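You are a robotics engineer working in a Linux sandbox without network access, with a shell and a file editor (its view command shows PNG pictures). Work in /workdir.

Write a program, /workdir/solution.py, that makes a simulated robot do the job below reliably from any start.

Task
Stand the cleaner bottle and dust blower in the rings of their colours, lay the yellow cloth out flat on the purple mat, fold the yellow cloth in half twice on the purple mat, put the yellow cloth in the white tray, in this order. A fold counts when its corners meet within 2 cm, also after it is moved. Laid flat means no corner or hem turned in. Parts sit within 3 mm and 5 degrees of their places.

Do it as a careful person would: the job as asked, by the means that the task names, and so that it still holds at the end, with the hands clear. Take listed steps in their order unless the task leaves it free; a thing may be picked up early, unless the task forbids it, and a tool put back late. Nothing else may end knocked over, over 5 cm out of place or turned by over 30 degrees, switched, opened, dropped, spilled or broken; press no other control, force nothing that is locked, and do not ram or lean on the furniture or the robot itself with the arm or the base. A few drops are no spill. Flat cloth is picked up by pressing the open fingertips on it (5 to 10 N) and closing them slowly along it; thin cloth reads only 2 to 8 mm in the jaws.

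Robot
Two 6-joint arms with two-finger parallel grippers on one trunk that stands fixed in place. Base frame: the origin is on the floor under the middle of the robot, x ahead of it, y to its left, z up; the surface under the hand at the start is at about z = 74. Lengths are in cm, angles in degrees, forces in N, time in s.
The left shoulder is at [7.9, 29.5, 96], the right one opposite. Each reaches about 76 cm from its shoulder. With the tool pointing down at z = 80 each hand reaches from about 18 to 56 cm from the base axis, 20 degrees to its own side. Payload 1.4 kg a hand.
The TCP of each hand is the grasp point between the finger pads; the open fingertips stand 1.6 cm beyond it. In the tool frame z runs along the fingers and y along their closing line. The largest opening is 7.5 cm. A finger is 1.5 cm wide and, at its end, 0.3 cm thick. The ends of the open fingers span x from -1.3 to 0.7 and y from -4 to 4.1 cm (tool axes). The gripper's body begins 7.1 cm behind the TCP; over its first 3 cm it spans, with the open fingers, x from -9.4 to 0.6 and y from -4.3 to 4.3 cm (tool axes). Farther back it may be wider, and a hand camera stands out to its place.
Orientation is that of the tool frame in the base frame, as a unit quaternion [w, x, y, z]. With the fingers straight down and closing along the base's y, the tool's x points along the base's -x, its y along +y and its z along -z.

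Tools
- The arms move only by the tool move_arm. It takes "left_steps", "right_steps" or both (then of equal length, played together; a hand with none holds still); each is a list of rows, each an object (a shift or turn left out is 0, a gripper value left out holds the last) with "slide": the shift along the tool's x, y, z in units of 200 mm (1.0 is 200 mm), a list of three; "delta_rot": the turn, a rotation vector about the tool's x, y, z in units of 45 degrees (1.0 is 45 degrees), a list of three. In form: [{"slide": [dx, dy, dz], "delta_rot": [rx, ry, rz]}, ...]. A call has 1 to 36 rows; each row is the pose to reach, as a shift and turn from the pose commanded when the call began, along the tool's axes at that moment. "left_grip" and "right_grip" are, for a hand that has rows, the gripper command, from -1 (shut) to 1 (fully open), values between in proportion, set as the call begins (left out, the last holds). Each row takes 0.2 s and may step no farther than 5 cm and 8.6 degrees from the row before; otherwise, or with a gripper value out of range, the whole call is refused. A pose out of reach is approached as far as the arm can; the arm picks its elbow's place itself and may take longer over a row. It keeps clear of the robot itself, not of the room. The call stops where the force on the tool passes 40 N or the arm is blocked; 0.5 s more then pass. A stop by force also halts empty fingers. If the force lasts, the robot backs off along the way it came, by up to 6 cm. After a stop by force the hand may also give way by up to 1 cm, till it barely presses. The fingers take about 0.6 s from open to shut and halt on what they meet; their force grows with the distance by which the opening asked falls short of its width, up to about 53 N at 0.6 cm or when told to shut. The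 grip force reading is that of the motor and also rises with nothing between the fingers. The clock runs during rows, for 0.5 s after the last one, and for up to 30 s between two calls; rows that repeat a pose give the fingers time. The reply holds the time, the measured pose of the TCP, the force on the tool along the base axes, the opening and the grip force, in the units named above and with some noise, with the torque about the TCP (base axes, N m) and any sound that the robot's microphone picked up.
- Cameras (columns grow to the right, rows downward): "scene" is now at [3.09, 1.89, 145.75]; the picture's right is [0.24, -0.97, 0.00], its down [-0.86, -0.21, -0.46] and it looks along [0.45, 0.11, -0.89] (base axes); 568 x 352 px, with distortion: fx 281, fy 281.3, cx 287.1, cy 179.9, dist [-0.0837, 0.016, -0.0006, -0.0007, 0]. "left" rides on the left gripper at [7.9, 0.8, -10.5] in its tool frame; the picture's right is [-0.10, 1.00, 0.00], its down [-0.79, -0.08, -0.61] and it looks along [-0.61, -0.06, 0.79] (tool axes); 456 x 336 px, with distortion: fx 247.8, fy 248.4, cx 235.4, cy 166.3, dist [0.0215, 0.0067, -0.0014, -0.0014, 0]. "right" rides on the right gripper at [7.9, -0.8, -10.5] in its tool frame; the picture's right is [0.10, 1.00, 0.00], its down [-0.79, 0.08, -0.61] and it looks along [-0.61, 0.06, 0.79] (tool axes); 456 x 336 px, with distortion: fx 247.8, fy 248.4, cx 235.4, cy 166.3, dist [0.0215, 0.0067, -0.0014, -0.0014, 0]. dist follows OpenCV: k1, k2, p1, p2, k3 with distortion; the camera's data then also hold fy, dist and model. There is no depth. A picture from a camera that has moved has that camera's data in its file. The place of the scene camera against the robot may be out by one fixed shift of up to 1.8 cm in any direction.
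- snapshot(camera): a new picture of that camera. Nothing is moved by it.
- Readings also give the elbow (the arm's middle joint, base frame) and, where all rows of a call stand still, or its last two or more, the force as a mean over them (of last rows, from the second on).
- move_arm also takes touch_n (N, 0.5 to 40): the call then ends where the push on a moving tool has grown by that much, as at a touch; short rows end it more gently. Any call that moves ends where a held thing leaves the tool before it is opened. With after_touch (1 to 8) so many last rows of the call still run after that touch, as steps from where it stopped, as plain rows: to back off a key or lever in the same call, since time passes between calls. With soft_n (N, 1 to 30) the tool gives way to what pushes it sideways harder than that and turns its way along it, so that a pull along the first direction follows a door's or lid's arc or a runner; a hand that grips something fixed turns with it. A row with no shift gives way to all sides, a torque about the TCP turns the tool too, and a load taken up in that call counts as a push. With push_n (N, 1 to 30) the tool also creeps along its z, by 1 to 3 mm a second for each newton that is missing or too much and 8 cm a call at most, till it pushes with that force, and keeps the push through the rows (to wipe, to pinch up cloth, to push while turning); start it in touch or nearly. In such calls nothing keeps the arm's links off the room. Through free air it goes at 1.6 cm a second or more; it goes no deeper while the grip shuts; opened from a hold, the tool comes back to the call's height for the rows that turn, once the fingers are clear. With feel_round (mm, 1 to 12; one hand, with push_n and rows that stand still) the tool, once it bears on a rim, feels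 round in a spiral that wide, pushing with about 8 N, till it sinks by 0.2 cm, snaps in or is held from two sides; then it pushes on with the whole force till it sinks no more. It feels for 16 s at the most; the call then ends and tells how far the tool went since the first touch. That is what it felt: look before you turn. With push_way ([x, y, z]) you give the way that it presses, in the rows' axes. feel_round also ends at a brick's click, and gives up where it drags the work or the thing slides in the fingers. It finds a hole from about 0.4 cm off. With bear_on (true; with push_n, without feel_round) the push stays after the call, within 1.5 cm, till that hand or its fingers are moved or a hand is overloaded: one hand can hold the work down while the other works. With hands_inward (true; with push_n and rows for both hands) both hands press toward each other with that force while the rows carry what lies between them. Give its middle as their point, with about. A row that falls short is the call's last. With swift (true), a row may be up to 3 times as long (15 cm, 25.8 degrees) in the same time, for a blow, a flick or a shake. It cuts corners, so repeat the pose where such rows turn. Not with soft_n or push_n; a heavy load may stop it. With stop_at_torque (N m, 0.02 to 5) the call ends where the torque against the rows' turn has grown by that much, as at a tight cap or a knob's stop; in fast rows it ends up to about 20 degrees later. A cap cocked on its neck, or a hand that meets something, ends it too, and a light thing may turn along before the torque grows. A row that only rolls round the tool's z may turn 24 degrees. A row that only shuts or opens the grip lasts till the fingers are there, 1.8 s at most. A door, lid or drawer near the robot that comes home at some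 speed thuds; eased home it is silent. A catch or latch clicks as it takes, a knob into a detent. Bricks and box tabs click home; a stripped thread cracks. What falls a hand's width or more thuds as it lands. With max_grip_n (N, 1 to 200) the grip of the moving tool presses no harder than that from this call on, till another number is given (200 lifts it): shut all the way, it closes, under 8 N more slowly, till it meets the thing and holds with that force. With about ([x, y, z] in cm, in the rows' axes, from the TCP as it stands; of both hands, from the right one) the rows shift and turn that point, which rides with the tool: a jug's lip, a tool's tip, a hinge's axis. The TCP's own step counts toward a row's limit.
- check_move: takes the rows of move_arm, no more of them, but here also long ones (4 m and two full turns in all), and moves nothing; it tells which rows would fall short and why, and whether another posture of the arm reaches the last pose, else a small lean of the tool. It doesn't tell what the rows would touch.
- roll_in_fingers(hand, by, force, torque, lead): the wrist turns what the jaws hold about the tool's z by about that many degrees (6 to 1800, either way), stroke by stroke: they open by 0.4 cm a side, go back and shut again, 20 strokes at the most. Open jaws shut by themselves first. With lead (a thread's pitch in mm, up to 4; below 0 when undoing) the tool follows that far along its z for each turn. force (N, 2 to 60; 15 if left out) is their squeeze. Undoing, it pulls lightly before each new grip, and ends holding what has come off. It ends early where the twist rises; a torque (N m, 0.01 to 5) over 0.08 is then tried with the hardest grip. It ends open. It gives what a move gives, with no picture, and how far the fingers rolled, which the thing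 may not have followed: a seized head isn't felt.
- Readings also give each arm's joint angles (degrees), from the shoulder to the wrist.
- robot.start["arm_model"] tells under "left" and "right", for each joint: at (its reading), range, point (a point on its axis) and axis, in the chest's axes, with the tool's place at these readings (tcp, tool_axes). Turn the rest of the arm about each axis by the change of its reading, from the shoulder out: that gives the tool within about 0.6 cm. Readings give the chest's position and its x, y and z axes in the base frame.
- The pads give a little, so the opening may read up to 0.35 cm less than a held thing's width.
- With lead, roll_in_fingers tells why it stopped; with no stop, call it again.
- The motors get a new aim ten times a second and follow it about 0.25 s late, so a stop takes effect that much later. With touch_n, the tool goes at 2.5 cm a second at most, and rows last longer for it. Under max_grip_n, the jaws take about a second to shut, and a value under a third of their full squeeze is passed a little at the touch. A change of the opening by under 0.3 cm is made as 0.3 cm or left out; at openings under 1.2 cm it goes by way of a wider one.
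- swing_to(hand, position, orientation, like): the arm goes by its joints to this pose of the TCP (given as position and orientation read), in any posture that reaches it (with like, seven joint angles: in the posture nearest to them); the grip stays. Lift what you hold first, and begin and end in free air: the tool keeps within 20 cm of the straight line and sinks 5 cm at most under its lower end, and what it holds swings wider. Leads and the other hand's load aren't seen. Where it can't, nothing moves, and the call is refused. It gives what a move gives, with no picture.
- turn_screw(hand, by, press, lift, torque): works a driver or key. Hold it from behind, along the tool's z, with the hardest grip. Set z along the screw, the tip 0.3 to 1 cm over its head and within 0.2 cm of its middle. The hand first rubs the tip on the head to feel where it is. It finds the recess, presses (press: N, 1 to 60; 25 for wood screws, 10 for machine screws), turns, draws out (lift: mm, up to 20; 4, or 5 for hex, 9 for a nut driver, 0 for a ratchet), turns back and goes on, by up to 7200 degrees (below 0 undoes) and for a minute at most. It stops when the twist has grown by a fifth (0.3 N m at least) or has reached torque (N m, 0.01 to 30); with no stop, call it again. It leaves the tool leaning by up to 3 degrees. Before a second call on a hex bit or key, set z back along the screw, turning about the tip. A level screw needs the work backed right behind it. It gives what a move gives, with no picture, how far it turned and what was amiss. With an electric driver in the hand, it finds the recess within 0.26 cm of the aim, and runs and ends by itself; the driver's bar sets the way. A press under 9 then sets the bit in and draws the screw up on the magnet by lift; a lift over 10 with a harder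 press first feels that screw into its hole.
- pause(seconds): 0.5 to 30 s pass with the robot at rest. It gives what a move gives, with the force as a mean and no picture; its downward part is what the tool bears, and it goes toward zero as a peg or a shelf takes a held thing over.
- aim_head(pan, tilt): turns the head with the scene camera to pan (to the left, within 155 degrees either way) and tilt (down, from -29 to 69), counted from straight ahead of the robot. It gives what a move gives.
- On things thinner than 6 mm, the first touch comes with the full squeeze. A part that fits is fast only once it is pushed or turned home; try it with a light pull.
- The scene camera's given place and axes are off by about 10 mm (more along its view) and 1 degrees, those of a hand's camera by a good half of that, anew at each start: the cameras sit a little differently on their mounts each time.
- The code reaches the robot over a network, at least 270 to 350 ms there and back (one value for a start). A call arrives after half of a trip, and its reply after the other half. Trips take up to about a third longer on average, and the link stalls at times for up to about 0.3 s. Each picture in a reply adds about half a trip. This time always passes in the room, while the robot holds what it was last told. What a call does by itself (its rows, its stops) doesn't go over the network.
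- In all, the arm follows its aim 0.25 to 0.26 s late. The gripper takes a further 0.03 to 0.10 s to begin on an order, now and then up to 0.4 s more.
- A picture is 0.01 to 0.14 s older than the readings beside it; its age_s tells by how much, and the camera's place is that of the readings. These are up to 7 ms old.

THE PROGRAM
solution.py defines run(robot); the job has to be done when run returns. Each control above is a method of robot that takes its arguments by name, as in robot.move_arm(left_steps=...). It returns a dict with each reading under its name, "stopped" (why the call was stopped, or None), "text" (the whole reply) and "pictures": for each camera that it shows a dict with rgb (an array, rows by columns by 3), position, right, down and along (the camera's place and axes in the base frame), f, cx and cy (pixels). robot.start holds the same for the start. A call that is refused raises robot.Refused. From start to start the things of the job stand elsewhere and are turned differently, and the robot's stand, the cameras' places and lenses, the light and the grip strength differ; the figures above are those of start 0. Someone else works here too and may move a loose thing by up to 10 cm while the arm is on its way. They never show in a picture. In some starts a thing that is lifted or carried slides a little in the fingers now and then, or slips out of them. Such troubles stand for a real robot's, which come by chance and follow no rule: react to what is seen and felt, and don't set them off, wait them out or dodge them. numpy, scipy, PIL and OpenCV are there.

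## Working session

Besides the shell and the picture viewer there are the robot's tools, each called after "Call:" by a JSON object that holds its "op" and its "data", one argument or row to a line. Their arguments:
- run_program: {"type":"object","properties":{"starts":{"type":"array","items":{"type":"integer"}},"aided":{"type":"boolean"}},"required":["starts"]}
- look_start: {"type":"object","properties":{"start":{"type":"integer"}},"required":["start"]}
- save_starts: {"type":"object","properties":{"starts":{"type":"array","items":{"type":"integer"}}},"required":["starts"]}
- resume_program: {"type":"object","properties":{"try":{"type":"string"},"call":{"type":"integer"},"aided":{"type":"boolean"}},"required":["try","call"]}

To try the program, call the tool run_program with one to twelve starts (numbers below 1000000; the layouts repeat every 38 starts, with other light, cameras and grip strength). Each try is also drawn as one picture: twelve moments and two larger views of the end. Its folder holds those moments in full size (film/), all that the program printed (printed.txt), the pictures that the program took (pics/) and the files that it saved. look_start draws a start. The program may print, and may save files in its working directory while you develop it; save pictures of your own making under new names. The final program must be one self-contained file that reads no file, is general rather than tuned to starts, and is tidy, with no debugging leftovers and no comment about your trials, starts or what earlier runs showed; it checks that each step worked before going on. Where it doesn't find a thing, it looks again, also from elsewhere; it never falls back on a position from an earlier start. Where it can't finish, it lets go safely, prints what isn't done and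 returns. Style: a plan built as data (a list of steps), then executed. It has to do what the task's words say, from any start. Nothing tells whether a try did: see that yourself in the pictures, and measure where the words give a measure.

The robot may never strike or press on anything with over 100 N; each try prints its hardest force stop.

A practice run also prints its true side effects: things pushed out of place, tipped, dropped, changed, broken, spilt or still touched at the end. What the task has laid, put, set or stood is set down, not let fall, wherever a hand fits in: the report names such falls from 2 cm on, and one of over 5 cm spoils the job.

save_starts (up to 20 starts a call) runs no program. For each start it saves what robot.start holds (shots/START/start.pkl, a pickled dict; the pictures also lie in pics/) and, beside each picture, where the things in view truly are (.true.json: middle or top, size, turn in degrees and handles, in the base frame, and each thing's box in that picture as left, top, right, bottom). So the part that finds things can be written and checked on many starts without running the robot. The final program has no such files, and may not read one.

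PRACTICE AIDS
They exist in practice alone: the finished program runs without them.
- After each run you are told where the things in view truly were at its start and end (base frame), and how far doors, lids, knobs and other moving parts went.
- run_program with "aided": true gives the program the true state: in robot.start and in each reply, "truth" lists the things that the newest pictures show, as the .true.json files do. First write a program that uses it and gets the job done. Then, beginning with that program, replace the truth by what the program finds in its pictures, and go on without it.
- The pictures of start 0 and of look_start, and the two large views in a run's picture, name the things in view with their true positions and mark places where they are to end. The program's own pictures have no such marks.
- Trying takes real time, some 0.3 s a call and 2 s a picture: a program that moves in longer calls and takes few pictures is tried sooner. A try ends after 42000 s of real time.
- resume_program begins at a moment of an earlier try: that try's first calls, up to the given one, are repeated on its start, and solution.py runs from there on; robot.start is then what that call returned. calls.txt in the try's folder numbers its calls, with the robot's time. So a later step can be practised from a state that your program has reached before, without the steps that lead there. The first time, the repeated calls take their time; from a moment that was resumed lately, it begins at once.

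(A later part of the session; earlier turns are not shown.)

```bash
cd /workdir && cat src/10_geometry.py src/20_rig.py
```

```text
import collections
import itertools
import math

import cv2
import numpy as np
from scipy.spatial.transform import Rotation

HANDS = ("left", "right")
SIGN = {"left": 1, "right": -1}
UP = np.array([0.0, 0.0, 1.0])
FINGERS_DOWN = np.diag([-1.0, 1.0, -1.0])
TIP = 1.6             # the fingertips stand this far beyond the TCP
JAWS = 7.5            # largest opening

# Hue and its leeway, range of saturation, range of brightness.
COLOURS = {"purple": (266, 30, (0.2, 1), (0.1, 1)), "yellow": (48, 17, (0.28, 1), (0.06, 1)),
           "red": (2, 20, (0.4, 1), (0.08, 1)), "blue": (214, 21, (0.33, 1), (0.1, 1)),
           "pale": (0, 180, (0, 0.27), (0.25, 1)), "black": (0, 180, (0, 1), (0, 0.27))}


class Trouble(Exception):
    """A step cannot be finished."""


class Setback(Exception):
    """One attempt at a step has failed."""


# ---------------------------------------------------------------- geometry

def turn(vector):
    """Rotation matrix of a rotation vector in degrees."""
    return Rotation.from_rotvec(np.array(vector, float), degrees=True).as_matrix()


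def turn_of(matrix):
    return Rotation.from_matrix(matrix).as_rotvec(degrees=True)


def unit(v):
    v = np.asarray(v, float)
    return v / (np.linalg.norm(v, axis=-1, keepdims=True) + 1e-12)


def length(v):
    return np.linalg.norm(v, axis=-1)


def heading(degrees):
    return np.array([math.cos(math.radians(degrees)), math.sin(math.radians(degrees))])


def bearing(v):
    return math.degrees(math.atan2(v[1], v[0]))


def wrap(degrees, period=360.0):
    return (degrees + period / 2) % period - period / 2


def left_of(v):
    v = np.asarray(v, float)
    return np.stack([-v[..., 1], v[..., 0]], -1)


def at(xy, z):
    xy = np.asarray(xy, float)[..., :2]
    return np.concatenate([xy, np.broadcast_to(z, xy.shape[:-1])[..., None]], -1)


def facing(yaw, lean=0.0, roll=0.0):
    """Tool axes with the camera looking along yaw and the fingers leaning that way from straight down."""
    return turn([0, 0, yaw]) @ turn([0, -lean, 0]) @ FINGERS_DOWN @ turn([0, 0, roll])


def other(hand):
    return HANDS[hand == "left"]


class Linkage:
    """Closed-form kinematics of one arm, with its lengths taken from the arm model."""

    JOINTS = [0, 1, 3, 4, 5, 6]

    def __init__(self, model, chest):
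        points = np.array(model["point"], float)[self.JOINTS] + chest
        axes = unit(np.array(model["axis"], float)[self.JOINTS])
        self.limits = np.array(model["range"], float)[self.JOINTS]
        self.base = points[0, :2]
        self.sign = np.sign(axes[0, 2])
        self.shoulder = np.array([length(points[1, :2] - self.base), points[1, 2]])
        self.upper = length(points[2] - points[1])
        self.fore = length(points[3] - points[2])
        reading = np.array(model["at"], float)[self.JOINTS]
        out = at(heading(self.sign * reading[0]), 0)
        forearm = points[3] - points[2]
        self.crook = reading[1] + reading[2] - math.degrees(math.atan2(forearm @ out, forearm[2]))
        wrist = points[4] + axes[4] * ((points[3] - points[4]) @ axes[4])
        self.link = length(wrist - points[3])
        self.wrist = np.array(model["tool_axes"], float) @ (wrist - chest - model["tcp"])

    def chain(self, q):
        """Shoulder, elbow and both wrist joints, then the TCP and the tool axes."""
        yaw = self.sign * q[0]
        out = at(heading(yaw), 0)
        joints = [at(self.base, self.shoulder[1]) + out * self.shoulder[0]]
        pitch = q[1] + q[2] + q[3]
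        for size, angle in ((self.upper, q[1]), (self.fore, q[1] + q[2] - self.crook), (self.link, pitch)):
            joints.append(joints[-1] + size * (out * math.sin(math.radians(angle)) + UP * math.cos(math.radians(angle))))
        first, second, third = turn([[0, 0, yaw], [0, pitch - 180, 0], [self.sign * (90 - q[4]), 0, 0]])
        axes = first @ second @ third @ FINGERS_DOWN @ turn([0, 0, self.sign * q[5]])
        return np.array(joints), joints[-1] - axes @ self.wrist, axes

    def forward(self, q):
        return self.chain(q)[1:]

    def inverse(self, position, axes):
        """Joint angles for a tool pose; a negative elbow angle says that it is too far away."""
        wrist = position + axes @ self.wrist
        yaw = bearing(wrist[:2] - self.base)
        out = at(heading(yaw), 0)
        along = axes[:, 2]
        pitch = math.atan2(along @ out, along[2]) % (2 * math.pi)
        swing = math.degrees(math.asin(np.clip(along[:2] @ left_of(out), -1, 1)))
        r = length(wrist[:2] - self.base) - self.shoulder[0] - self.link * math.sin(pitch)
        z = wrist[2] - self.shoulder[1] - self.link * math.cos(pitch)
        cosine = (r * r + z * z - self.upper ** 2 - self.fore ** 2) / (2 * self.upper * self.fore)
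        bend = math.acos(min(max(cosine, -1), 1))
        shoulder = math.degrees(math.atan2(r, z) - math.atan2(self.fore * math.sin(bend), self.upper + self.fore * math.cos(bend)))
        elbow = math.degrees(bend) + self.crook - 200 * max(cosine - 1, 0)
        back = out * math.cos(pitch) - UP * math.sin(pitch)
        roll = math.degrees(math.atan2(-(back @ axes[:, 1]), back @ axes[:, 0]))
        return np.array([self.sign * yaw, shoulder, elbow, math.degrees(pitch) - shoulder - elbow,
                         90 - self.sign * swing, self.sign * roll])

    def slack(self, q):
        """Degrees left before a joint ends or the elbow is straight."""
        return min((q - self.limits[:, 0]).min(), (self.limits[:, 1] - q).min(), q[2] - self.crook - 12)


class View:
    """A picture with its camera: projects points of the room and casts rays through pixels."""

    def __init__(self, picture):
        self.rgb = np.asarray(picture["rgb"])
        self.given = (np.array(picture["position"], float),
                      Rotation.from_matrix(np.array([picture[k] for k in ("right", "down", "along")], float).T).as_matrix())
        self.position, self.axes = self.given
        self.focal = picture["f"]
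        self.lens = np.array([[picture["f"], 0, picture["cx"]], [0, picture.get("fy", picture["f"]), picture["cy"]], [0, 0, 1.0]])
        self.distortion = np.array(picture.get("dist", np.zeros(5)), float)
        self.smooth = cv2.GaussianBlur(self.rgb.astype(np.float32), (0, 0), 0.7)
        self.hue, self.saturation, self.value = cv2.split(cv2.cvtColor(self.smooth / 255, cv2.COLOR_RGB2HSV))
        self.colours = {}
        self.covered = np.zeros(self.hue.shape, np.uint8)

    def project(self, points):
        local = (np.asarray(points, float) - self.position) @ self.axes
        x, y = np.moveaxis(local[..., :2] / np.maximum(local[..., 2:], 1e-3), -1, 0)
        r2 = np.minimum(x * x + y * y, 2.5)
        k1, k2, p1, p2, k3 = self.distortion
        gain = 1 + r2 * (k1 + r2 * (k2 + r2 * k3))
        u = x * gain + 2 * p1 * x * y + p2 * (r2 + 2 * x * x)
        v = y * gain + p1 * (r2 + 2 * y * y) + 2 * p2 * x * y
        return np.stack([u, v], -1) * self.lens.diagonal()[:2] + self.lens[:2, 2]

    def local_rays(self, pixels):
        pixels = np.asarray(pixels, float)
        if not pixels.size:
            return np.zeros((0, 3))
        flat = cv2.undistortPointsIter(pixels.reshape(-1, 1, 2), self.lens, self.distortion, None, None,
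                                       (cv2.TERM_CRITERIA_COUNT, 12, 0))
        return unit(at(flat.reshape(pixels.shape), 1.0))

    def rays(self, pixels):
        return self.local_rays(pixels) @ self.axes.T

    def on_plane(self, pixels, z):
        rays = self.rays(pixels)
        return self.position + rays * ((z - self.position[2]) / np.minimum(rays[..., 2:], -1e-3))

    def shows(self, pixels, margin=2):
        height, width = self.hue.shape
        within = np.all((pixels >= margin) & (pixels <= np.array([width, height]) - 1 - margin), -1)
        return within & (sample(self.covered, pixels) < 0.5)

    def mask_out(self, points):
        """From now on, what lies behind the hull of these points counts as out of sight."""
        cv2.fillConvexPoly(self.covered, cv2.convexHull(np.clip(self.project(points), -2000, 2000).astype(np.int32)), 1)

    def colour(self, name):
        """Which pixels have a named colour."""
        if name not in self.colours:
            hue, width, saturation, value = COLOURS[name]
            self.colours[name] = ((np.abs(wrap(self.hue - hue)) <= width) & (self.saturation >= saturation[0]) &
                                  (self.saturation <= saturation[1]) & (self.value >= value[0]) & (self.value <= value[1]))
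        return self.colours[name]


def crossing(views, points):
    """Where the first camera's ray to its point passes the second's, and by how much it misses."""
    near, far = (unit(point - view.position) for view, point in zip(views, points))
    along, _, miss = np.linalg.solve(np.c_[near, -far, unit(np.cross(near, far))], views[1].position - views[0].position)
    return views[0].position + along * near, miss


def sample(image, pixels):
    """Values of an image between its pixels; zero outside of it."""
    spots = np.asarray(pixels, np.float32)
    rows = spots.reshape(-1, spots.shape[-2] if spots.ndim > 1 else 1, 2)
    if not rows.size:
        return np.zeros(spots.shape[:-1] + image.shape[2:])
    return cv2.remap(np.asarray(image, np.float32), rows, None, cv2.INTER_LINEAR).reshape(spots.shape[:-1] + image.shape[2:])


def outlines(mask, least=100):
    found = cv2.findContours(mask.astype(np.uint8), cv2.RETR_EXTERNAL, cv2.CHAIN_APPROX_NONE)[0]
    return sorted((c[:, 0].astype(float) for c in found if cv2.contourArea(c) >= least), key=len, reverse=True)


def outward(outline, span=3):
    """Unit normals of a closed outline."""
    normals = unit(left_of(np.roll(outline, -span, 0) - np.roll(outline, span, 0)))
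    return -normals * np.sign(cv2.contourArea(outline.astype(np.float32), True))


def steepest(image, pixels, normals, reach):
    """Where a grey image rises most along each normal, or a coloured one changes most, and by how much a pixel."""
    steps = np.arange(-reach - 0.5, reach + 0.51, 0.25)
    values = sample(image, pixels[:, None] + steps[:, None] * normals[:, None])
    rise = values[:, 4:] - values[:, :-4]
    if rise.ndim == 3:
        rise = length(rise)
    peak = rise.max(1)
    near = np.abs(np.arange(rise.shape[1]) - rise.argmax(1)[:, None]) < 8
    weight = np.clip(rise - 0.7 * peak[:, None], 0, None) * near
    return pixels + normals * (weight @ steps[2:-2] / (weight.sum(1) + 1e-9))[:, None], peak


def grid(reach, step):
    """Points of a square grid round the origin."""
    ticks = np.arange(-reach, reach + step / 2, step)
    return np.stack(np.meshgrid(ticks, ticks, indexing="ij"), -1).reshape(-1, 2)


# ---------------------------------------------------------------- the robot

# Balls (x, y, z, radius in the tool's frame) that cover a finger, from its inner face on, and the rest of the hand.
FINGER_BALLS = np.array([(0, 0.15, 1, 0.6), (-1, 0.7, -2, 1.4), (-1, 1, -5.5, 1.5), (-4, 1, -5.5, 1.5), (-8, 1, -7, 1.5)])
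HAND_BALLS = np.array([(-4.4, 0, -12, 4.6), (-4.4, 0, -17, 4.5), (8, 0, -11, 2.4)])
LIMB_RADII = (7.0, 5.5, 4.5)


def hand_balls(opening=JAWS):
    finger = FINGER_BALLS + [0, opening / 2, 0, 0]
    return np.vstack([finger, finger * [1, -1, 1, 1], HAND_BALLS])


def room_between(a, b):
    """The least distance between two sets of balls."""
    return (length(a[:, None, :3] - b[:, :3]) - a[:, 3:] - b[:, 3]).min()


class Arm:
    """One arm: its linkage, its calibration and the pose that it was last told."""

    def __init__(self, hand, start):
        self.hand = hand
        self.linkage = Linkage(start["arm_model"][hand], np.array(start["chest position"], float))
        self.offsets = np.zeros(6)
        self.take(start)
        self.told = self.read
        self.adrift = False

    def take(self, reply):
        w, x, y, z = reply[self.hand + "_orientation"]
        self.read = np.array(reply[self.hand + "_position"], float), Rotation.from_quat([x, y, z, w]).as_matrix()
        self.joints = self.linkage.inverse(*self.read)
        self.gap = reply[self.hand + "_finger_gap"]
        self.force = np.array(reply.get(self.hand + "_mean force", reply[self.hand + "_ft_force"]), float)

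    @property
    def pose(self):
        """Where the tool truly is."""
        return self.linkage.forward(self.joints + self.offsets)

    @property
    def goal(self):
        """Where the tool would truly be if it had followed its last command exactly."""
        return self.linkage.forward(self.linkage.inverse(*self.told) + self.offsets)

    def command_for(self, pose):
        q = self.linkage.inverse(*pose)
        if q[2] <= self.linkage.crook:
            return pose
        return self.linkage.forward(q - self.offsets)

    def slack(self, pose):
        return self.linkage.slack(self.linkage.inverse(*pose) - self.offsets)

    def bearing_to(self, point):
        return bearing(np.asarray(point)[:2] - self.linkage.base)

    def balls(self, pose):
        """Balls that cover the whole arm when its tool has a pose."""
        joints, hand = self.linkage.chain(self.linkage.inverse(*pose))[0], hand_balls(4.5)
        limbs = [np.c_[np.linspace(a, b, 6), np.full(6, radius)] for a, b, radius in zip(joints, joints[1:], LIMB_RADII)]
        return np.vstack(limbs + [np.c_[pose[0] + hand[:, :3] @ pose[1].T, hand[:, 3]]])


def between(a, b, share):
    return a[0] + (b[0] - a[0]) * share, a[1] @ turn(turn_of(a[1].T @ b[1]) * share)


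def shifted(pose, shift):
    return pose[0] + shift, pose[1]


def in_steps(starts, legs, step, twist=7.5):
    """Cuts the legs of a way into steps; a leg holds one pose for each hand."""
    rows = []
    for leg in legs:
        count = max(max(length(b[0] - a[0]) / step, length(turn_of(a[1].T @ b[1])) / twist) for a, b in zip(starts, leg))
        count = max(1, math.ceil(count))
        rows += [[between(a, b, (i + 1) / count) for a, b in zip(starts, leg)] for i in range(count)]
        starts = leg
    return rows


class Rig:
    """The robot, moved by true poses in the base frame."""

    def __init__(self, robot):
        self.robot = robot
        self.arms = {hand: Arm(hand, robot.start) for hand in HANDS}

    def call(self, name, **arguments):
        reply = getattr(self.robot, name)(**arguments)
        if "left_position" in reply:
            for arm in self.arms.values():
                arm.take(reply)
        return reply

    def move(self, ways, step=3.5, hold=0, opening=None, exact=False, **options):
        """Moves the hands through their way points, step cm a row; says whether they got through.

        With exact, the command makes up for how far each hand now rests off its last command."""
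        arms = [self.arms[hand] for hand in ways]
        ways = [way if isinstance(way, list) else [way] for way in ways.values()]
        if exact:
            ways = [[shifted(pose, np.clip(arm.goal[0] - arm.pose[0], -1, 1)) for pose in way] for arm, way in zip(arms, ways)]
        rows = in_steps([arm.goal for arm in arms], zip(*ways), step)
        rows = [[arm.command_for(pose) for arm, pose in zip(arms, row)] for row in rows + rows[-1:] * hold]
        rows = in_steps([arm.told for arm in arms], rows, 4.9, 8.4)
        for first in range(0, len(rows), 36):
            part = rows[first:first + 36]
            arguments = dict(options)
            for arm, poses in zip(arms, zip(*part)):
                position, axes = arm.told
                arguments[arm.hand + "_steps"] = [{"slide": ((p - position) @ axes / 20).round(6).tolist(),
                                                   "delta_rot": (turn_of(axes.T @ a) / 45).round(6).tolist()} for p, a in poses]
                if opening is not None:
                    arguments[arm.hand + "_grip"] = 2 * opening / JAWS - 1
            reply = self.call("move_arm", **arguments)
            yielding = "push_n" in options or "soft_n" in options
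            short = bool(reply["stopped"])
            for arm, pose in zip(arms, part[-1]):
                short |= not yielding and (length(arm.read[0] - pose[0]) > 2.5 or length(turn_of(arm.read[1].T @ pose[1])) > 8)
            for arm, pose in zip(arms, part[-1]):
                arm.told = arm.read if short or yielding or arm.adrift else pose
                arm.adrift = short or yielding
            if short:
                return False
        return True

    def grip(self, hands, opening, **options):
        """Opens or shuts fingers with the hands at rest."""
        for hand in hands:
            options.update({hand + "_steps": [{}], hand + "_grip": 2 * opening / JAWS - 1})
        self.call("move_arm", **options)
```

```bash
cd /workdir && cat src/50_sheet.py src/60_job.py src/85_fold.py src/90_plan.py
```

```text
# ---------------------------------------------------------------- the cloth in a picture

SIDE = 35.4
DIAGONAL = SIDE * math.sqrt(2)


def own_fingers(view):
    """Mask of what a hand's own fingers and body hide from its camera."""
    mask = np.zeros(view.hue.shape, np.uint8)
    if view.name in HANDS:
        finger = np.array([(x, view.gap / 2 + y, z) for z, xs, ys in ((TIP, (-0.8, 0.7), (0, 0.4)), (-7, (-9.4, 0.7), (0, 2.4)))
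                           for x in xs for y in ys])
        body = np.array([(x, y, z) for x in (-9.4, 0.7) for y in (-6.2, 6.2) for z in (-6.8, -9)])
        for part in (finger, finger * [1, -1, 1], body):
            pixels = view.project(view.hand_pose[0] + part @ view.hand_pose[1].T)
            cv2.fillConvexPoly(mask, cv2.convexHull(np.clip(pixels, -2000, 2000).astype(np.int32)), 1)
    return cv2.dilate(mask, np.ones((13, 13)))


class Sheet:
    """The outline of the cloth on the table, anticlockwise, as one picture shows it."""

    SPACING = 0.25

    def __init__(self, view, survey, height=0.2):
        pixels = np.argwhere(view.colour("yellow"))[:, ::-1]
        x, y = survey.to_mat(view.on_plane(pixels, survey.table)).T
        mask = np.zeros(view.hue.shape, np.uint8)
        mask[pixels[:, 1], pixels[:, 0]] = (np.abs(x) < MAT[0] / 2 + 0.5) & (np.abs(y) < 53)
        patches = outlines(cv2.morphologyEx(mask, cv2.MORPH_OPEN, np.ones((3, 3))), 150)
        if not patches:
            raise Setback("the yellow cloth is not in sight")
        patches.sort(key=lambda outline: -cv2.contourArea(outline.astype(np.float32)))
        patches = [self.traced(view, pixels, survey.table + height) for pixels in patches]
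        self.points, self.sure = patches[0][:, :2], patches[0][:, 2] > 0.99
        self.share = cv2.contourArea(self.points.astype(np.float32)) / SIDE ** 2
        self.borders = np.vstack([np.c_[rows[:, :2], -outward(rows[:, :2]), rows[:, 3]][rows[:, 2] > 0.99] for rows in patches])

    def traced(self, view, pixels, z):
        """Evenly spaced points of an outline, with whether each is a true edge and whether the mat lies beyond it."""
        normals = outward(pixels, 2)
        pixels = steepest(view.smooth @ np.float32([0.5, 0.5, -1]), pixels, -normals, 2)[0]
        sure = view.shows(pixels, 4) & (sample(own_fingers(view), pixels) == 0)
        rows = np.c_[view.on_plane(pixels, z)[:, :2].clip(-150, 150), sure, sample(view.colour("purple"), pixels + 4 * normals)]
        if cv2.contourArea(rows[:, :2].astype(np.float32), True) < 0:
            rows = rows[::-1]
        along = np.cumsum(length(rows[:, :2] - np.roll(rows[:, :2], 1, 0)))
        return np.array([np.interp(np.arange(0, along[-1], self.SPACING), along, column, period=along[-1]) for column in rows.T]).T

    def extreme(self, way, near=None, within=5.0):
        """Index of the point that lies farthest along a way, of all or of those near a place."""
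        reach = self.points @ way
        if near is None:
            return reach.argmax()
        close = (length(self.points - near) < within) & self.sure
        index = np.where(close, reach, -np.inf).argmax()
        if not close[np.arange(index - 2, index + 3) % len(close)].all():
            raise Setback("the yellow cloth is not where it was seen")
        return index

    def hems(self, index, span=4.0):
        """The directions in which the outline leaves one of its points."""
        steps = round(span / self.SPACING)
        return [unit(self.points[(index + way * steps) % len(self.points)] - self.points[index]) for way in (1, -1)]

    def corner(self, index, span=4.0):
        """A point of the outline, the way into the cloth from it and its inner angle."""
        ahead, back = self.hems(index, span)
        angle = (bearing(back) - bearing(ahead)) % 360
        return self.points[index], heading(bearing(ahead) + angle / 2), angle

    def tips(self):
        """Indices of the points that stand out, the sharpest first."""
        found = []
        for index in sorted({self.extreme(heading(way)) for way in range(0, 360, 15)}, key=lambda k: max(self.corner(k)[2], 60)):
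            if self.sure[index] and all(length(self.points[index] - self.points[known]) > 3 for known in found):
                found.append(index)
        return found

    def bulge(self, first, last):
        """How far the outline from one point on to another strays from their chord."""
        points = self.points[np.arange(first, first + (last - first) % len(self.points) + 1) % len(self.points)]
        return np.abs((points - points[0]) @ left_of(unit(points[-1] - points[0]))).max()

    def edge_offset(self, place, inward, reach, on_mat=False):
        """How far inward of a place the edge runs that has the cloth on that side."""
        across, along = ((self.borders[:, :2] - place) @ np.c_[inward, left_of(inward)]).T
        near = (np.abs(across) < reach) & (np.abs(along) < 1.6) & (self.borders[:, 2:4] @ inward > 0.8)
        near &= self.borders[:, 4] >= 0.5 * on_mat
        if near.sum() < 4:
            raise Setback("the yellow cloth is not where it was seen")
        return np.median(across[near])


class Quad:
    """The four straight edges that fit an outline best."""

    def __init__(self, sheet, yaw):
        box = cv2.boxPoints(cv2.minAreaRect(sheet.points.astype(np.float32)))
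        yaw += wrap(bearing(box[1] - box[0]) - yaw, 90)
        indices = [sheet.extreme(heading(yaw + way)) for way in (-135, -45, 45, 135)]
        self.tips = tips = sheet.points[indices]
        self.angles = np.array([sheet.corner(index, 3)[2] for index in indices])
        normals, offsets, self.dents = [], [], []
        for a, b in zip(tips, np.roll(tips, -1, 0)):
            along, across = ((sheet.points - a) @ np.c_[unit(b - a), left_of(unit(b - a))]).T
            self.dents.append(across[(across < 7) & (along > 4) & (along < length(b - a) - 4)].max(initial=0))
            points = np.vstack([a, b, sheet.points[(np.abs(across) < 2.5) & (along > 1) & (along < length(b - a) - 1)]])
            line = cv2.fitLine(points.astype(np.float32), cv2.DIST_L1, 0, 0.01, 0.01).ravel().astype(float)
            normals.append(left_of(line[:2]) * np.sign(line[:2] @ (b - a)))
            offsets.append(normals[-1] @ line[2:])
        normals, offsets = np.array(normals), np.array(offsets)
        # Anticlockwise from the near right corner; the sides are the right, far, left and near one.
        self.corners = np.array([np.linalg.lstsq(normals[[k - 1, k]], offsets[[k - 1, k]], rcond=None)[0] for k in range(4)])
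        self.sides = length(np.roll(self.corners, -1, 0) - self.corners)
        self.middle = self.corners.mean(0)
        self.left = unit(self.corners[2:].sum(0) - self.corners[:2].sum(0))
        self.ahead = -left_of(self.left)
        self.ragged = np.abs((sheet.points @ normals.T - offsets).min(1)).max()
        self.blunt = length(sheet.points - self.corners[:, None]).min(1)

    def hems(self, k):
        return unit(self.corners[[(k + 1) % 4, k - 1]] - self.corners[k])

    def measures(self, depth, width, leeway):
        """Whether its sides are as long as given."""
        return np.abs(self.sides - [depth, width, depth, width]).max() < leeway


def bare_hem(view, z, middle, way, ends):
    """How far the lower hem of a fold stands out at two places along it, or None; the upper hem shows as a dark line."""
    along, across = np.arange(-14, 14.1, 0.5), np.arange(-3, 8, 0.05)
    pixels = view.project(at(middle + along[:, None, None] * left_of(way) + across[:, None] * way, z))
    light = sample(view.rgb @ np.float32([0.5, 0.5, 0]), pixels) + 1
    yellow = sample(view.colour("yellow"), pixels) > 0.5
    seen = (yellow[:, :120].sum(1) > 10) & ~yellow[:, 0] & view.shows(pixels[:, 40]) & (sample(own_fingers(view), pixels[:, 70]) == 0)
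    if seen.sum() < 20:
        raise Setback("the yellow cloth is not where it was seen")
    dips = 1 - light / cv2.morphologyEx(light, cv2.MORPH_CLOSE, np.ones((1, 15)))
    dips = np.array([np.roll(row, -first)[:100] for row, first in zip(dips[seen], yellow[seen].argmax(1))])
    dips[:, :4] = 0
    dips = cv2.GaussianBlur(np.minimum(dips, 0.3), (9, 1), 2)
    lines = grid(3.5, 0.05) + 1
    at_along = lines.mean(1)[:, None] + np.diff(lines) * along[seen] / np.diff(ends)
    scores = dips[np.arange(len(dips)), np.clip(np.round(at_along / 0.05).astype(int), 0, 99)].mean(1)
    return lines[scores.argmax()] - 0.2 if scores.max() > 0.06 else None


# ---------------------------------------------------------------- the job

# Poses for the survey: distance from the arm's base, bearing from the mat's middle, height, turn, lean.
LOOKS = [(30, 0, 27, 0, 15), (33, -16, 22, 60, 10), (40, 0, 29, 35, 35), (41, 8, 21, 75, 5), (50, 0, 22, 0, 30),
         (41, -8, 21, -75, 5), (40, 0, 29, -35, 35), (33, 16, 22, -60, 10), (26, 0, 21, 0, -8)]

PLATE = np.array([17.5, 42.0, 88.0])            # how far the robot's own plate reaches ahead, aside and up
ARMS_APART = 3.5                                # the robot keeps its arms this far from each other


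def box_distance(beyond):
    """Distance from a box, given how far points lie beyond its faces."""
    return length(np.maximum(beyond, 0)) + np.minimum(beyond.max(-1), 0)


class Worker:
    """Moves and looks that every step of the job needs."""

    def __init__(self, robot):
        self.rig = Rig(robot)
        self.arms = self.rig.arms
        self.survey = Survey(self.rig)
        self.poses = {}         # where the bottle and the blower were last seen
        self.tray = None        # its middle and turn

    @property
    def table(self):
        return self.survey.table

    def parked(self, hand):
        way = self.survey.mat_yaw + (42 if hand == "left" else -12)
        return at(self.arms[hand].linkage.base + 17 * heading(way), self.table + 26), facing(way)

    def park(self, *hands):
        """Gets hands out of the way; where one has crossed to the other's side, the farther one goes first."""
        places = {hand: self.arms[hand].pose[0] for hand in hands or HANDS}
        hands = sorted((hand for hand in places if length(places[hand] - self.parked(hand)[0]) > 2), key=lambda hand: -places[hand][0])
        crossed = any(SIGN[hand] * places[hand][1] < -5 for hand in hands)
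        for group in [[hand] for hand in hands] if crossed else [hands]:
            if group:
                self.rig.move({hand: self.route(hand, self.parked(hand)) for hand in group}, opening=JAWS)

    def in_tray(self, spot, height=TRAY_FLOOR):
        return at(self.tray[0] + turn([0, 0, self.tray[1]])[:2, :2] @ spot, self.table + height)

    def free_space(self, points, ignore):
        """Distance of each point from all on and round the table that a hand must not hit."""
        height = points[:, 2] - self.table
        x, y = self.survey.to_mat(points).T
        gaps = [MAT[0] / 2 - x, y + 52,
                box_distance(np.c_[points[:, 0], np.abs(points[:, 1]), points[:, 2]] - PLATE)]
        gaps += [box_distance(np.c_[length(points[:, :2] - arm.linkage.base) - 7, points[:, 2] - 104]) for arm in self.arms.values()]
        if self.tray:
            x, y = ((points[:, :2] - self.tray[0]) @ turn([0, 0, self.tray[1]])[:2, :2]).T
            rim = box_distance(np.abs(np.c_[x, y]) - TRAY / 2)
            walls = np.minimum(np.abs(rim), np.maximum(np.abs(x - 8.6), rim))
            gaps.append(box_distance(np.c_[walls - 0.3, height - TRAY_RIM - 0.8]))
        for thing, (base, frame) in self.poses.items():
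            if thing is not ignore:
                local = (points - base) @ frame
                gaps.append(box_distance(np.c_[length(local[:, :2]) - thing.radius, local[:, 2] - thing.height, -local[:, 2]]))
        return np.min(gaps, 0)

    def margin(self, hand, poses, ignore=None, load=None):
        """The least room, in cm, that the hand and the joints have at these poses; a load is a thing and its hold."""
        balls = [hand_balls()]
        if load:
            ignore, (base, frame) = load
            balls.append([(*(base + frame[:, 2] * level), ignore.radius) for level in np.arange(1.5, ignore.height - 1, 2.5)])
        balls = np.vstack(balls)
        points = np.vstack([position + balls[:, :3] @ axes.T for position, axes in poses])
        may_touch = np.tile(balls[:, 2] > -3, len(poses))
        gaps = np.minimum(self.free_space(points, ignore), points[:, 2] - self.table + 2.5 * may_touch)
        arm, neighbour = self.arms[hand], self.arms[other(hand)]
        beside = neighbour.balls(neighbour.goal)
        return min((gaps - np.tile(balls[:, 3], len(poses))).min(),
                   *(min(arm.slack(pose) / 4, room_between(arm.balls(pose), beside) - ARMS_APART) for pose in poses))

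    def route(self, hand, goal, load=None):
        """Way points to a pose: straight if that is clear, else over or round what stands in the way."""
        arm = self.arms[hand]
        start = arm.goal
        joints = [arm.linkage.inverse(*pose) for pose in (start, goal)]
        side = at(unit(left_of(goal[0][:2] - start[0][:2])), 0)
        enough = min(2.5, self.margin(hand, [start, goal], load=load) - 0.1)
        tried = []
        for rise, aside in [(None, 0), (0, 0), (4, 0), (0, 7), (0, -7), (0, None), (8, 0), (0, 13), (0, -13), (12, 0), (6, 10), (6, -10)]:
            way = []
            for share in (0.12, 0.3, 0.5, 0.7, 0.88):
                position, axes = arm.linkage.forward(joints[0] + (joints[1] - joints[0]) * share)
                if aside is not None:
                    position = between(start, goal, share)[0] + side * aside * math.sin(math.pi * share) ** 0.5
                if rise is not None:
                    position[2] = max(start[0][2], goal[0][2]) + rise
                way.append((position, axes))
            way.append(goal)
            tried.append((self.margin(hand, [row[0] for row in in_steps([start], zip(way), 3, 20)], load=load), way))
            if tried[-1][0] >= enough:
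                return way
        return max(tried, key=lambda entry: entry[0])[1]

    def travel(self, hand, goal, load=None, **options):
        return self.rig.move({hand: self.route(hand, goal, load)}, **options)

    def tips(self, hand):
        """Where the fingertips of a hand were last sent, with the tool's axes."""
        position, axes = self.arms[hand].goal
        return position + TIP * axes[:, 2], axes

    def reaching(self, hand, tips):
        """The tool's pose for given fingertips, pitched outward and turned back as far as the arm's reach and wrist demand."""
        arm = self.arms[hand]
        hinge = at(heading(arm.bearing_to(tips[0]) - 90), 0)
        tried = []
        for pitch in range(95):
            axes = turn(hinge * pitch) @ tips[1]
            roll = arm.linkage.inverse(tips[0] - TIP * axes[:, 2], axes)[5] - arm.offsets[5]
            axes = axes @ turn(UP * arm.linkage.sign * (np.clip(roll, *(arm.linkage.limits[5] + [7.5, -7.5])) - roll))
            pose = tips[0] - TIP * axes[:, 2], axes
            tried.append((arm.slack(pose), pose))
            if tried[-1][0] > 7:
                break
        return max(tried, key=lambda entry: entry[0])[1]

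    def sweep(self, ways, step=2.2, **options):
        """Moves the fingertips of the hands through their way points at an even pace."""
        rows = in_steps([self.tips(hand) for hand in ways], zip(*ways.values()), step, 6)
        ways = {hand: [self.reaching(hand, tips) for tips in way] for hand, way in zip(ways, zip(*rows))}
        return self.rig.move(ways, step=4.5, **options)

    def find_mat(self):
        view = self.survey.view("scene", self.rig.robot.start["pictures"]["scene"])
        for pan in (None, 0, -40, 40):
            if pan is not None:
                self.rig.call("aim_head", pan=pan, tilt=58)
                view = self.survey.look("scene")
            if self.survey.find_mat(view):
                return
        raise Trouble("the purple mat is not in sight")

    def calibrate(self):
        survey = self.survey
        self.find_mat()
        self.park()
        self.rig.call("aim_head", pan=bearing(survey.from_mat([0, 3])), tilt=60)
        view = survey.look("scene")
        survey.find_mat(view)
        survey.add(view)
        for hand, arm in self.arms.items():
            views = []
            for reach, swing, height, twist, lean in LOOKS:
                way = arm.bearing_to(survey.mat_middle) + swing
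                pose = at(arm.linkage.base + reach * heading(way), self.table + height), facing(way + twist, lean)
                if arm.slack(pose) > 2:
                    self.rig.move({hand: pose}, hold=1)
                    views.append(survey.look(hand))
                    survey.add(views[-1])
            survey.add_fingers(views)
            self.park(hand)
        if survey.solve() > 1.5:
            raise Trouble("the cameras do not agree on the mat's place")

    def overview(self):
        """A picture of the bench with both arms out of the way."""
        self.park()
        return self.survey.look("scene")

    def locate_tray(self, view):
        near = self.tray or (self.survey.from_mat([-14, 36]), self.survey.mat_yaw)
        score, middle, yaw = find_tray(view, self.table, *near)
        if score > 0.09:
            self.tray = middle, yaw
        return score > 0.09


HALF = 17.7                 # the width of a folded half
BARE = 0.6                  # how far the lower hem is to stand out, so that a pinch takes both layers
FIRST_WAY = 50              # the first fold is laid askew, so that both arms get at the line of the second
SECOND_WAY = 145            # the way in which the second fold is laid
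GATHER = 4.5                # the opening from which a fold's line is pinched up
FIRM = 10                   # the push that keeps both fingertips from slipping on the cloth
SCOOP = 2.8                 # the opening that takes all layers between the fingers


class Folder(Draper):
    """Folds the flat cloth twice and draws it into the tray."""

    def lying(self, way, depth, width, leeway, what):
        """The edges of the cloth, if it lies on the mat with these measures along a way and across it."""
        quad = Quad(self.survey_bench(), self.survey.mat_yaw + way)
        inner = quad.corners + 0.4 * leeway * unit(quad.middle - quad.corners)
        if not (quad.measures(depth, width, leeway) and quad.ragged < leeway + 0.3 and self.on_mat(inner)):
            raise Setback(f"the yellow cloth does not lie {what} on the mat")
        return quad

    @staticmethod
    def stations(grip, middle, ahead, end, way, tilt):
        """Fingertips on the way that lifts a fold's line, turns it and lays it down at an end, the hems trailing."""
        (point, axes), rows = grip, []
        point = point + 0.1 * unit(point - middle)
        hung = end - 22 * way
        for place, height, turned, tilted in ((middle, 10, 0, 0), ((2 * middle + hung) / 3, 18, 0.3, 0), (hung, 21.5, 1, 0),
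                                              (end - 21 * way, 17, 1, 0.3), (end - 8.5 * way, 5, 1, 1), (end - way, 2, 1, 1),
                                              (end, 1.5, 1, 1)):
            spin = turn(UP * turned * wrap(bearing(way) - bearing(ahead)))
            rows.append((place + spin[:2, :2] @ (point - middle), height, turn(at(left_of(way), 0) * tilt * tilted) @ spin @ axes))
        return rows

    def fold(self, ahead, end, way, tilt):
        """Lifts the cloth by the line that both hands hold; the half that lay ahead of it comes to lie underneath."""
        middle = np.mean([self.place_of(hand) for hand in HANDS], 0)
        ways = {hand: [self.above(*row) for row in self.stations((self.place_of(hand), self.worker.tips(hand)[1]), middle, ahead, end, way, tilt)]
                for hand in HANDS}
        self.carry({hand: rows[:3] for hand, rows in ways.items()}, step=2, hold=2)
        self.carry({hand: rows[3:] for hand, rows in ways.items()}, step=1.6, hold=1)
        self.rig.grip(HANDS, 3)
        self.worker.sweep({hand: [shifted(rows[-1], at(way * tilt / 10, 2))] for hand, rows in ways.items()}, step=1.5)
        self.rise(HANDS)

    def hem_misses(self, quad, aside):
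        """How far the upper half is to go toward the fold, at a distance right and left of its middle."""
        middle = quad.corners[[0, 3]].mean(0)
        self.hover({"right": middle}, {"right": facing(bearing(quad.ahead), 25)}, 5)
        bare = bare_hem(self.survey.look("right"), self.worker.table + 0.2, middle, quad.ahead, (-aside, aside))
        if bare is None:
            bare = np.minimum(2 * (HALF - 0.2 - quad.sides[[0, 2]]), -0.1)
        return dict(zip(("right", "left"), BARE - bare))

    def match_hems(self):
        """Slides the upper half of the first fold till the lower hem stands out evenly and by very little."""
        aside = SIDE / 2 - 5
        for attempt in range(6):
            quad = self.lying(FIRST_WAY, HALF + 0.5, SIDE + 0.5, 3.5, "folded")
            misses = self.hem_misses(quad, aside)
            slack = 1 + attempt / 6
            if abs(misses["left"] + misses["right"]) < 0.3 * slack and abs(misses["left"] - misses["right"]) < 0.5 * slack:
                return
            hem, fold = quad.corners[[0, 3]].mean(0), quad.corners[1:3].mean(0)
            depth = (fold - hem) @ quad.ahead - 4 if max(misses.values(), key=abs) > 0 else 6
            points = {hand: hem + depth * quad.ahead + sign * aside * quad.left for hand, sign in SIGN.items()}
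            axes = {hand: self.worker.reaching(hand, self.above(points[hand] + 3 * quad.ahead, 0, facing(bearing(-quad.left), 8)))[1]
                    for hand in HANDS}
            self.hover(points, axes, 3.5, opening=0)
            self.press(points, axes, 4, 0.3)
            self.slide({hand: (miss + 0.25 * np.sign(miss)) * quad.ahead for hand, miss in misses.items() if abs(miss) > 0.12})
            self.rise(HANDS, 5)
        raise Setback("the hems of the yellow cloth do not meet")

    def fold_once(self):
        """Lifts the cloth by its middle line, lays it down folded and matches its hems."""
        quad = self.lying(0, SIDE, SIDE, 1.6, "flat")
        points = {"left": quad.corners[2:].mean(0) - 1.5 * quad.left, "right": quad.corners[:2].mean(0) + 1.5 * quad.left}
        axes = {hand: facing(bearing(-sign * quad.left), 8) for hand, sign in SIGN.items()}
        self.hover(points, axes, 4, GATHER)
        self.pinch(points, axes, (FIRM, FIRM))
        way = heading(self.survey.mat_yaw + FIRST_WAY)
        middle = self.spot(max(41.5, self.near + 20), min(self.robot_line + 4, self.tray_side - 20))
        self.fold(quad.ahead, middle + (HALF / 2 - 1.2) * way, way, 0)
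        self.match_hems()
        self.lying(FIRST_WAY, HALF, SIDE, 1.7, "folded")

    def edge_near(self, hand, place, inward, axes, opening):
        """The point of an edge that a hand finds near a place when it hovers there."""
        self.hover({hand: place}, {hand: axes}, 4, opening)
        sheet = self.sheet(hand, 0.15)
        return place + inward * np.mean([sheet.edge_offset(place + aside * left_of(inward), inward, 2.5) for aside in (-4, 4)])

    def pinch_layers(self, hand, place, inward, axes, depths):
        """Pinches both layers of the strip with the fingertips' lowest corners just inside of its edge."""
        edge = self.edge_near(hand, place, inward, axes, GATHER)
        corner = 0.7 * np.sign(-axes[2, 0]) * axes[:2, 0]
        for depth in depths:
            self.press({hand: edge + depth * inward - corner}, {hand: axes}, FIRM, 0.3)
            self.bear_down([hand], FIRM, hold=7, opening=0)
            if self.arms[hand].gap >= EMPTY:
                return self.held.add(hand)
            self.worker.sweep({hand: [self.above(self.place_of(hand) - inward, 2, axes)]})
            self.rig.grip([hand], GATHER)
        raise Setback("the fingers came up empty")

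    def fold_twice(self):
        """Pinches the strip across its middle, at the lower hem that stands out and at the fold, and lays it down by that line."""
        quad = self.lying(FIRST_WAY, HALF, SIDE, 1.7, "folded")
        yaw, spine = bearing(quad.ahead), quad.corners[1:3].mean(0)
        self.pinch_layers("right", quad.corners[[0, 3]].mean(0), quad.ahead, facing(yaw, 30), (0.22, 0.42, 0.65))
        axes = max(facing(yaw, -20), facing(yaw + 180, 20), key=lambda axes: min(self.arms["left"].slack(self.touching(spine, axes, 4)), 4))
        self.pinch_layers("left", spine, -quad.ahead, axes, (0.6, 1.2))
        end = self.spot(41, min(self.robot_line + 6, self.tray_side - 22))
        self.fold(quad.left, end, heading(self.survey.mat_yaw + SECOND_WAY), 30)
        self.lying(SECOND_WAY, HALF, HALF, 2.2, "folded twice")

    def in_compartment(self):
        """Whether the folded cloth lies in the tray's large compartment."""
        middle, yaw = self.worker.in_tray(CLOTH_SPOT), self.worker.tray[1]
        quad = Quad(Sheet(self.worker.overview(), self.survey, TRAY_FLOOR + 0.4), yaw)
        inside = np.abs((quad.corners - middle[:2]) @ turn([0, 0, yaw])[:2, :2]).max() < COMPARTMENT / 2 + 0.5
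        return inside and quad.measures(HALF, HALF, 2.8)

    @staticmethod
    def leading(way, tilt):
        """Tool axes for a hand that leads along a way with one finger above the other."""
        return turn(at(heading(way + 90), 0) * tilt) @ facing(way - 90)

    def scoop(self, quad):
        """Slips the lower finger under the last fold and shuts the jaws on all layers; gives how far in they hold."""
        edge, way, axes = quad.corners[1:3].mean(0), quad.ahead, self.leading(bearing(quad.ahead), 57)
        lower = axes[:, 1] * (SCOOP / 2 + 0.3)
        start = edge + 1.3 * way - lower[:2]
        self.hover({"left": start + way}, {"left": axes}, 5, SCOOP)
        self.press({"left": start}, {"left": axes}, 3, -lower[2])
        self.slide({"left": -3.3 * way}, 3, step=0.2)
        self.rig.grip(["left"], 0)
        self.held.add("left")
        return (edge - self.fingertips("left")[:2]) @ way

    def draw_into_tray(self):
        """Draws the cloth by its last fold over the tray's rim, so that its layers stay together."""
        worker, quad = self.worker, self.lying(SECOND_WAY, HALF, HALF, 2.2, "folded twice")
        end = HALF / 2 - self.scoop(quad)
        first, last = bearing(quad.ahead), worker.tray[1] + 90
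        way = [self.above(self.place_of("left") + 5 * unit(quad.ahead + heading(last)), 3, self.leading(first + wrap(last - first) / 4, 52))]
        way += [(worker.in_tray((CLOTH_SPOT[0], aside), height), self.leading(last + askew, tilt))
                for aside, height, askew, tilt in ((-19, 5, 15, 48), (-12, 5.5, 5, 46), (end - 8, 4.5, 0, 44), (end, 2.4, 0, 38))]
        self.carry({"left": way}, step=1.2, hold=1)
        self.rig.grip(["left"], 2)
        worker.sweep({"left": [shifted(way[-1], at(3.3 * heading(last), 2.8))]}, step=0.8)
        self.rise(["left"])
        if not self.in_compartment():
            raise Setback("the yellow cloth does not lie folded in the tray")


# ---------------------------------------------------------------- the plan

# What is to be done, by whom and how, and how many steps to go back after a setback.
Step = collections.namedtuple("Step", "words hand act arguments back")
PLAN = [Step("stand the cleaner bottle in the blue ring", Stander, Stander.stand, (BOTTLE,), 0),
        Step("stand the dust blower in the red ring", Stander, Stander.stand, (BLOWER,), 0),
        Step("lay the yellow cloth flat on the mat", Spreader, Spreader.spread, (), 0),
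        Step("fold the yellow cloth in half", Folder, Folder.fold_once, (), 1),
        Step("fold the yellow cloth in half again", Folder, Folder.fold_twice, (), 2),
        Step("put the yellow cloth in the tray", Folder, Folder.draw_into_tray, (), 3)]
SETBACKS = 4


def run(robot):
    worker = Worker(robot)
    crafts = {kind: kind(worker) for kind in (Stander, Spreader, Folder)}
    done, setbacks = 0, 0
    try:
        worker.calibrate()
        while done < len(PLAN):
            step = PLAN[done]
            try:
                getattr(crafts[step.hand], step.act.__name__)(*step.arguments)
                done += 1
            except Setback as setback:
                crafts[step.hand].put_down()
                setbacks += 1
                if setbacks > SETBACKS:
                    raise Trouble(setback)
                done -= step.back
    except (Trouble, robot.Refused) as trouble:
        print(f"Stopped: {trouble}. Not done: {'; '.join(step.words for step in PLAN[done:])}.")
    worker.park()
```

```bash
cd /workdir && cat dev/x.py | head -150; ls dev
```

```text
import traceback
def true_cloth():
    c = next((t for t in LOG[-1][2].get('truth', []) if 'cloth' in t['name']), None)
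    return (own(c['own_corners']), c) if c else (None, None)
def gaps_text(kind, way=None):
    C, c = true_cloth()
    if C is None: return ''
    C = C @ turn([0, 0, bearing(way) if way is not None else WORK[0].survey.mat_yaw + (FIRST_WAY if kind == 1 else SECOND_WAY - 90)])
    D = length(C[:, None] - C[None])
    if kind == 1:
        pairs = min((((0, 1), (2, 3)), ((0, 3), (1, 2))), key=lambda p: max(D[q] for q in p))
        out = []
        for a, b in sorted(pairs, key=lambda q: -C[q[0], 1]):
            if C[a, 2] < C[b, 2]: a, b = b, a
            out.append('%.2f (%.1f %.1f %.1f)' % (D[a, b], *(C[a] - C[b])))
        return 'max %.2f  L %s R %s' % (max(D[q] for q in pairs), *out)
    m = C.mean(0) * [1, 1, 0]
    return 'max %.2f ' % D.max() + ' '.join('(%.1f %.1f %.1f)' % tuple(p - m) for p in C[np.argsort(-C[:, 2])])
def quad_text(s, q):
    t = 'ang %s tipsides %s ' % (q.angles.round(), length(q.tips - np.roll(q.tips, -1, 0)).round(1)) + 'sides %s ragged %.1f blunt %s dents %s mid %s yaw %.0f' % (q.sides.round(1), q.ragged, q.blunt.round(1), np.round(q.dents, 1), s.on_bench(q.middle).round(1), bearing(q.ahead) - s.survey.mat_yaw)
    return t
_sb = Setback.__init__
def _setback(self, *a):
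    f = sys._getframe(1); names = []
    while f and len(names) < 4: names.append(f.f_code.co_name); f = f.f_back
    dbg('  !! SETBACK', *a, '<'.join(names)); Exception.__init__(self, *a)
Setback.__init__ = _setback
def _init(s, r, robot):
    if not WORK: WORK.append(s)
after(Worker, '__init__', _init)
def _stood(s, r, thing):
    dbg('== stood', thing.name, 't=%.0f' % now())
    if thing is BLOWER: WORK.append(1); save_state(s.worker, 'stood')
after(Stander, 'stand', _stood)
def announce(cls, *names):
    for n in names: before(cls, n, lambda s, *a, n=n, **k: dbg('-- %s' % n, short([x for x in a if isinstance(x, (float, int, str))]), 't=%.0f' % now()))
announce(Spreader, 'trail', 'fetch', 'lay', 'lay_triangle', 'open_out')
announce(Draper, 'put_down')
announce(Folder, 'fold_once', 'fold_twice', 'draw_into_tray')
after(Draper, 'pinch', lambda s, r, points, axes, *a, **k: dbg('   pinched', ' '.join('%s %s yaw %.0f lean %.0f gap %.2f' % (h, s.on_bench(p).round(1), wrap(bearing(axes[h][:2, 1]) - 90), math.degrees(math.acos(min(1, -axes[h][2, 2]))), s.arms[h].gap) for h, p in points.items())))
def _flat(s, r, sheet):
    q = Quad(sheet, s.survey.mat_yaw); dbg('   flat?', r, 'share %.2f' % sheet.share, quad_text(s, q))
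    if r: dbg('== FLAT t=%.0f' % now(), cloth_text(true_cloth()[1]) if true_cloth()[1] else ''); save_state(s.worker, 'flat')
after(Spreader, 'is_flat', _flat)
after(Spreader, 'hems_of', lambda s, r, sheet: dbg('   hems', ' '.join('%.1f:%s-%s' % (f, s.on_bench(sheet.points[a]).round(), s.on_bench(sheet.points[b]).round()) for f, a, b in r[:3])))
_lying = Folder.lying
def lying(s, way, depth, width, leeway, what):
    caller = sys._getframe(1).f_code.co_name
    TAG[0] = what.replace(' ', '_'); sb = s.survey_bench
    def spy():
        sheet = sb(); dbg('   lying', what, quad_text(s, Quad(sheet, s.survey.mat_yaw + way)))
        if caller in ('fold_once', 'match_hems') and what == 'folded': dbg('== FOLD1' if leeway < 3 else '== rough1', gaps_text(1))
        if (caller, what) == ('fold_twice', 'folded twice'): dbg('== FOLD2' if leeway < 3 else '== rough2', gaps_text(2))
        return sheet
    s.survey_bench = spy
    try: return _lying(s, way, depth, width, leeway, what)
    finally: del s.survey_bench
Folder.lying = lying
after(Folder, 'in_compartment', lambda s, r: dbg('== TRAY', r, gaps_text(2), 't=%.0f' % now()))
PEEKS = [True]
def ends_text(s, hand, along):
    C = true_cloth()[0]
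    if C is None: return ''
    D = length(C[:, :2] - s.fingertips(hand)[:2]); side = (C[:, :2] - s.fingertips(hand)[:2]) @ along
    return '%s gap %.2f +%s -%s' % (hand, s.arms[hand].gap, D[side > 0].round(1), D[side < 0].round(1))
def _fold(s, ahead, end, way, tilt):
    if PEEKS: peek('pinched'); dbg('   held', *[ends_text(s, h, ahead) for h in HANDS])
before(Folder, 'fold', _fold)
def resumed(robot, state):
    w = load_state(robot, state); WORK.append(1); open('state.txt', 'w').write(state)
    for a in w.arms.values(): a.told = a.read; a.adrift = True
    w.rig.move({h: a.goal for h, a in w.arms.items()})
    return w
def run_number(): return int(os.getcwd().split('/')[-1].split('_')[0])
whole = run
def guarded(f):
    def run(robot):
        try: f(robot)
        except (Trouble, Setback) as e: dbg('TROUBLE', e); peek('trouble')
        except Exception: dbg('CRASH', traceback.format_exc())
        finally: dbg('== END t=%.0f' % now()); dump(robot, TAGS)
    return run


after(Folder, 'hem_misses', lambda s, r, *a: dbg('   misses L %.2f R %.2f' % (r['left'], r['right'])))
after(Folder, 'pinch_layers', lambda s, r, h, *a: dbg('   layers', h, 'gap', s.arms[h].gap))
after(Folder, 'scoop', lambda s, r, q: dbg('   scooped gap', s.arms['left'].gap, 'tips in %.1f' % ((q.corners[1:3].mean(0) - s.fingertips('left')[:2]) @ q.ahead), 'h %.1f' % s.height('left')))
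before(Draper, 'slide', lambda s, shifts, *a, **k: dbg('   slide', *['%s %s by %s' % (h, s.on_bench(s.fingertips(h)).round(), v.round(1)) for h, v in shifts.items()]))
for _n in ('stretch', 'smooth', 'lift_hem'):
    after(Spreader, _n, lambda s, r, q, place, n=_n: dbg('-- %s' % n, place, 'done' if r else 'NOT REACHED', 't=%.0f' % now()))
def true_thing(thing): return next((t for t in LOG[-1][2].get('truth', []) + LOG[-2][2].get('truth', []) if thing.name in t['name']), None)
def _sight(s, r, hand, thing, hold, spot=None):
    t = true_thing(thing); tm = truth(s.rig.robot, 'mat', True); txt = 'sh %s miss %.2f P %s' % (np.round(s.last[0], 2), s.last[1], s.pitches)
    if r:
        foot, frame = s.held_pose(hand, r[0]); A = turn([0, 0, bearing(s.worker.arms[hand].pose[1][:, 1]) - 90])
        txt += ' hold %s tilt %s' % (r[0][0].round(1), np.degrees((frame[:, 2] @ A)[:2]).round())
        if spot is not None: txt += ' off %s' % ((foot - r[1]) @ A)
        if spot is not None and t and tm: txt += ' ERR %s' % ((foot + frame[:, 2] * thing.height / 2 - r[1] - (np.array(t['centre']) - tm['top'] - [-1.6, 43.3 if thing is BOTTLE else 33.3, .4])) @ A)
    dbg('   sight', txt, 'true tilt', t and t['tilt'])
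after(Stander, 'sight', _sight)
after(Stander, 'stands', lambda s, r, v, t: dbg('   stands', v.name, r, np.round(s.last, 2)))
after(Stander, 'locate', lambda s, r, t, *a: dbg('-- locate', t.name, (s.poses[t][0] + s.poses[t][1][:, 2] * t.height / 2).round(1), s.poses[t][1][:, 2], 'true', {k: v for k, v in (truth(s.rig.robot, t.name) or {}).items() if k in ('centre', 'tilt')}, 't=%.0f' % now()))
after(Stander, 'pick', lambda s, r, h, t, g: dbg('-- pick', h, short(r)))
after(Stander, 'set_down', lambda s, r, h, t, hold, spot, ring: dbg('-- set_down ring', ring, r[0]))
after(Stander, 'lower', lambda s, r, *a: dbg('   lower %.2f' % r))
b.sh
base.py
calib.py
calib2.py
calls.py
cam.py
cl.py
d.sh
e1.py
e10.py
e11.py
e12.py
e13.py
e14.py
e15.py
e16.py
e17.py
e18.py
e19.py
e2.py
e20.py
e21.py
e22.py
e23.py
e3.py
e30.py
e31.py
e32.py
e33.py
e34.py
e35.py
e36.py
e37.py
e38.py
e39.py
e4.py
e40.py
e41.py
e42.py
e43.py
e44.py
e45.py
e46.py
e47.py
e48.py
e49.py
e5.py
e50.py
e51.py
e52.py
e53.py
e54.py
e55.py
e56.py
e57.py
e58.py
e59.py
e6.py
e60.py
e61.py
e62.py
e63.py
e64.py
e65.py
e66.py
e67.py
e68.py
e69.py
e7.py
e70.py
e8.py
e80.py
e9.py
f.py
first.py
g.py
hooks.py
k1.py
k2.py
k3.py
k4.py
k5.py
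k6.py
k7.py
k8.py
kin.py
lib.py
mock.py
mont.py
off.py
p.py
pin.py
q.py
replay.py
rolls.py
rp.py
s.sh
sa.py
sb.py
sc.py
sd.py
sdall.sh
seq.py
sl.py
t.py
t2.py
t3.py
t4.py
t5.py
t6.py
t7.py
t8.py
t9.py
top.py
tv.py
v.py
w.py
wm.py
x.py
y.py
z.py
```

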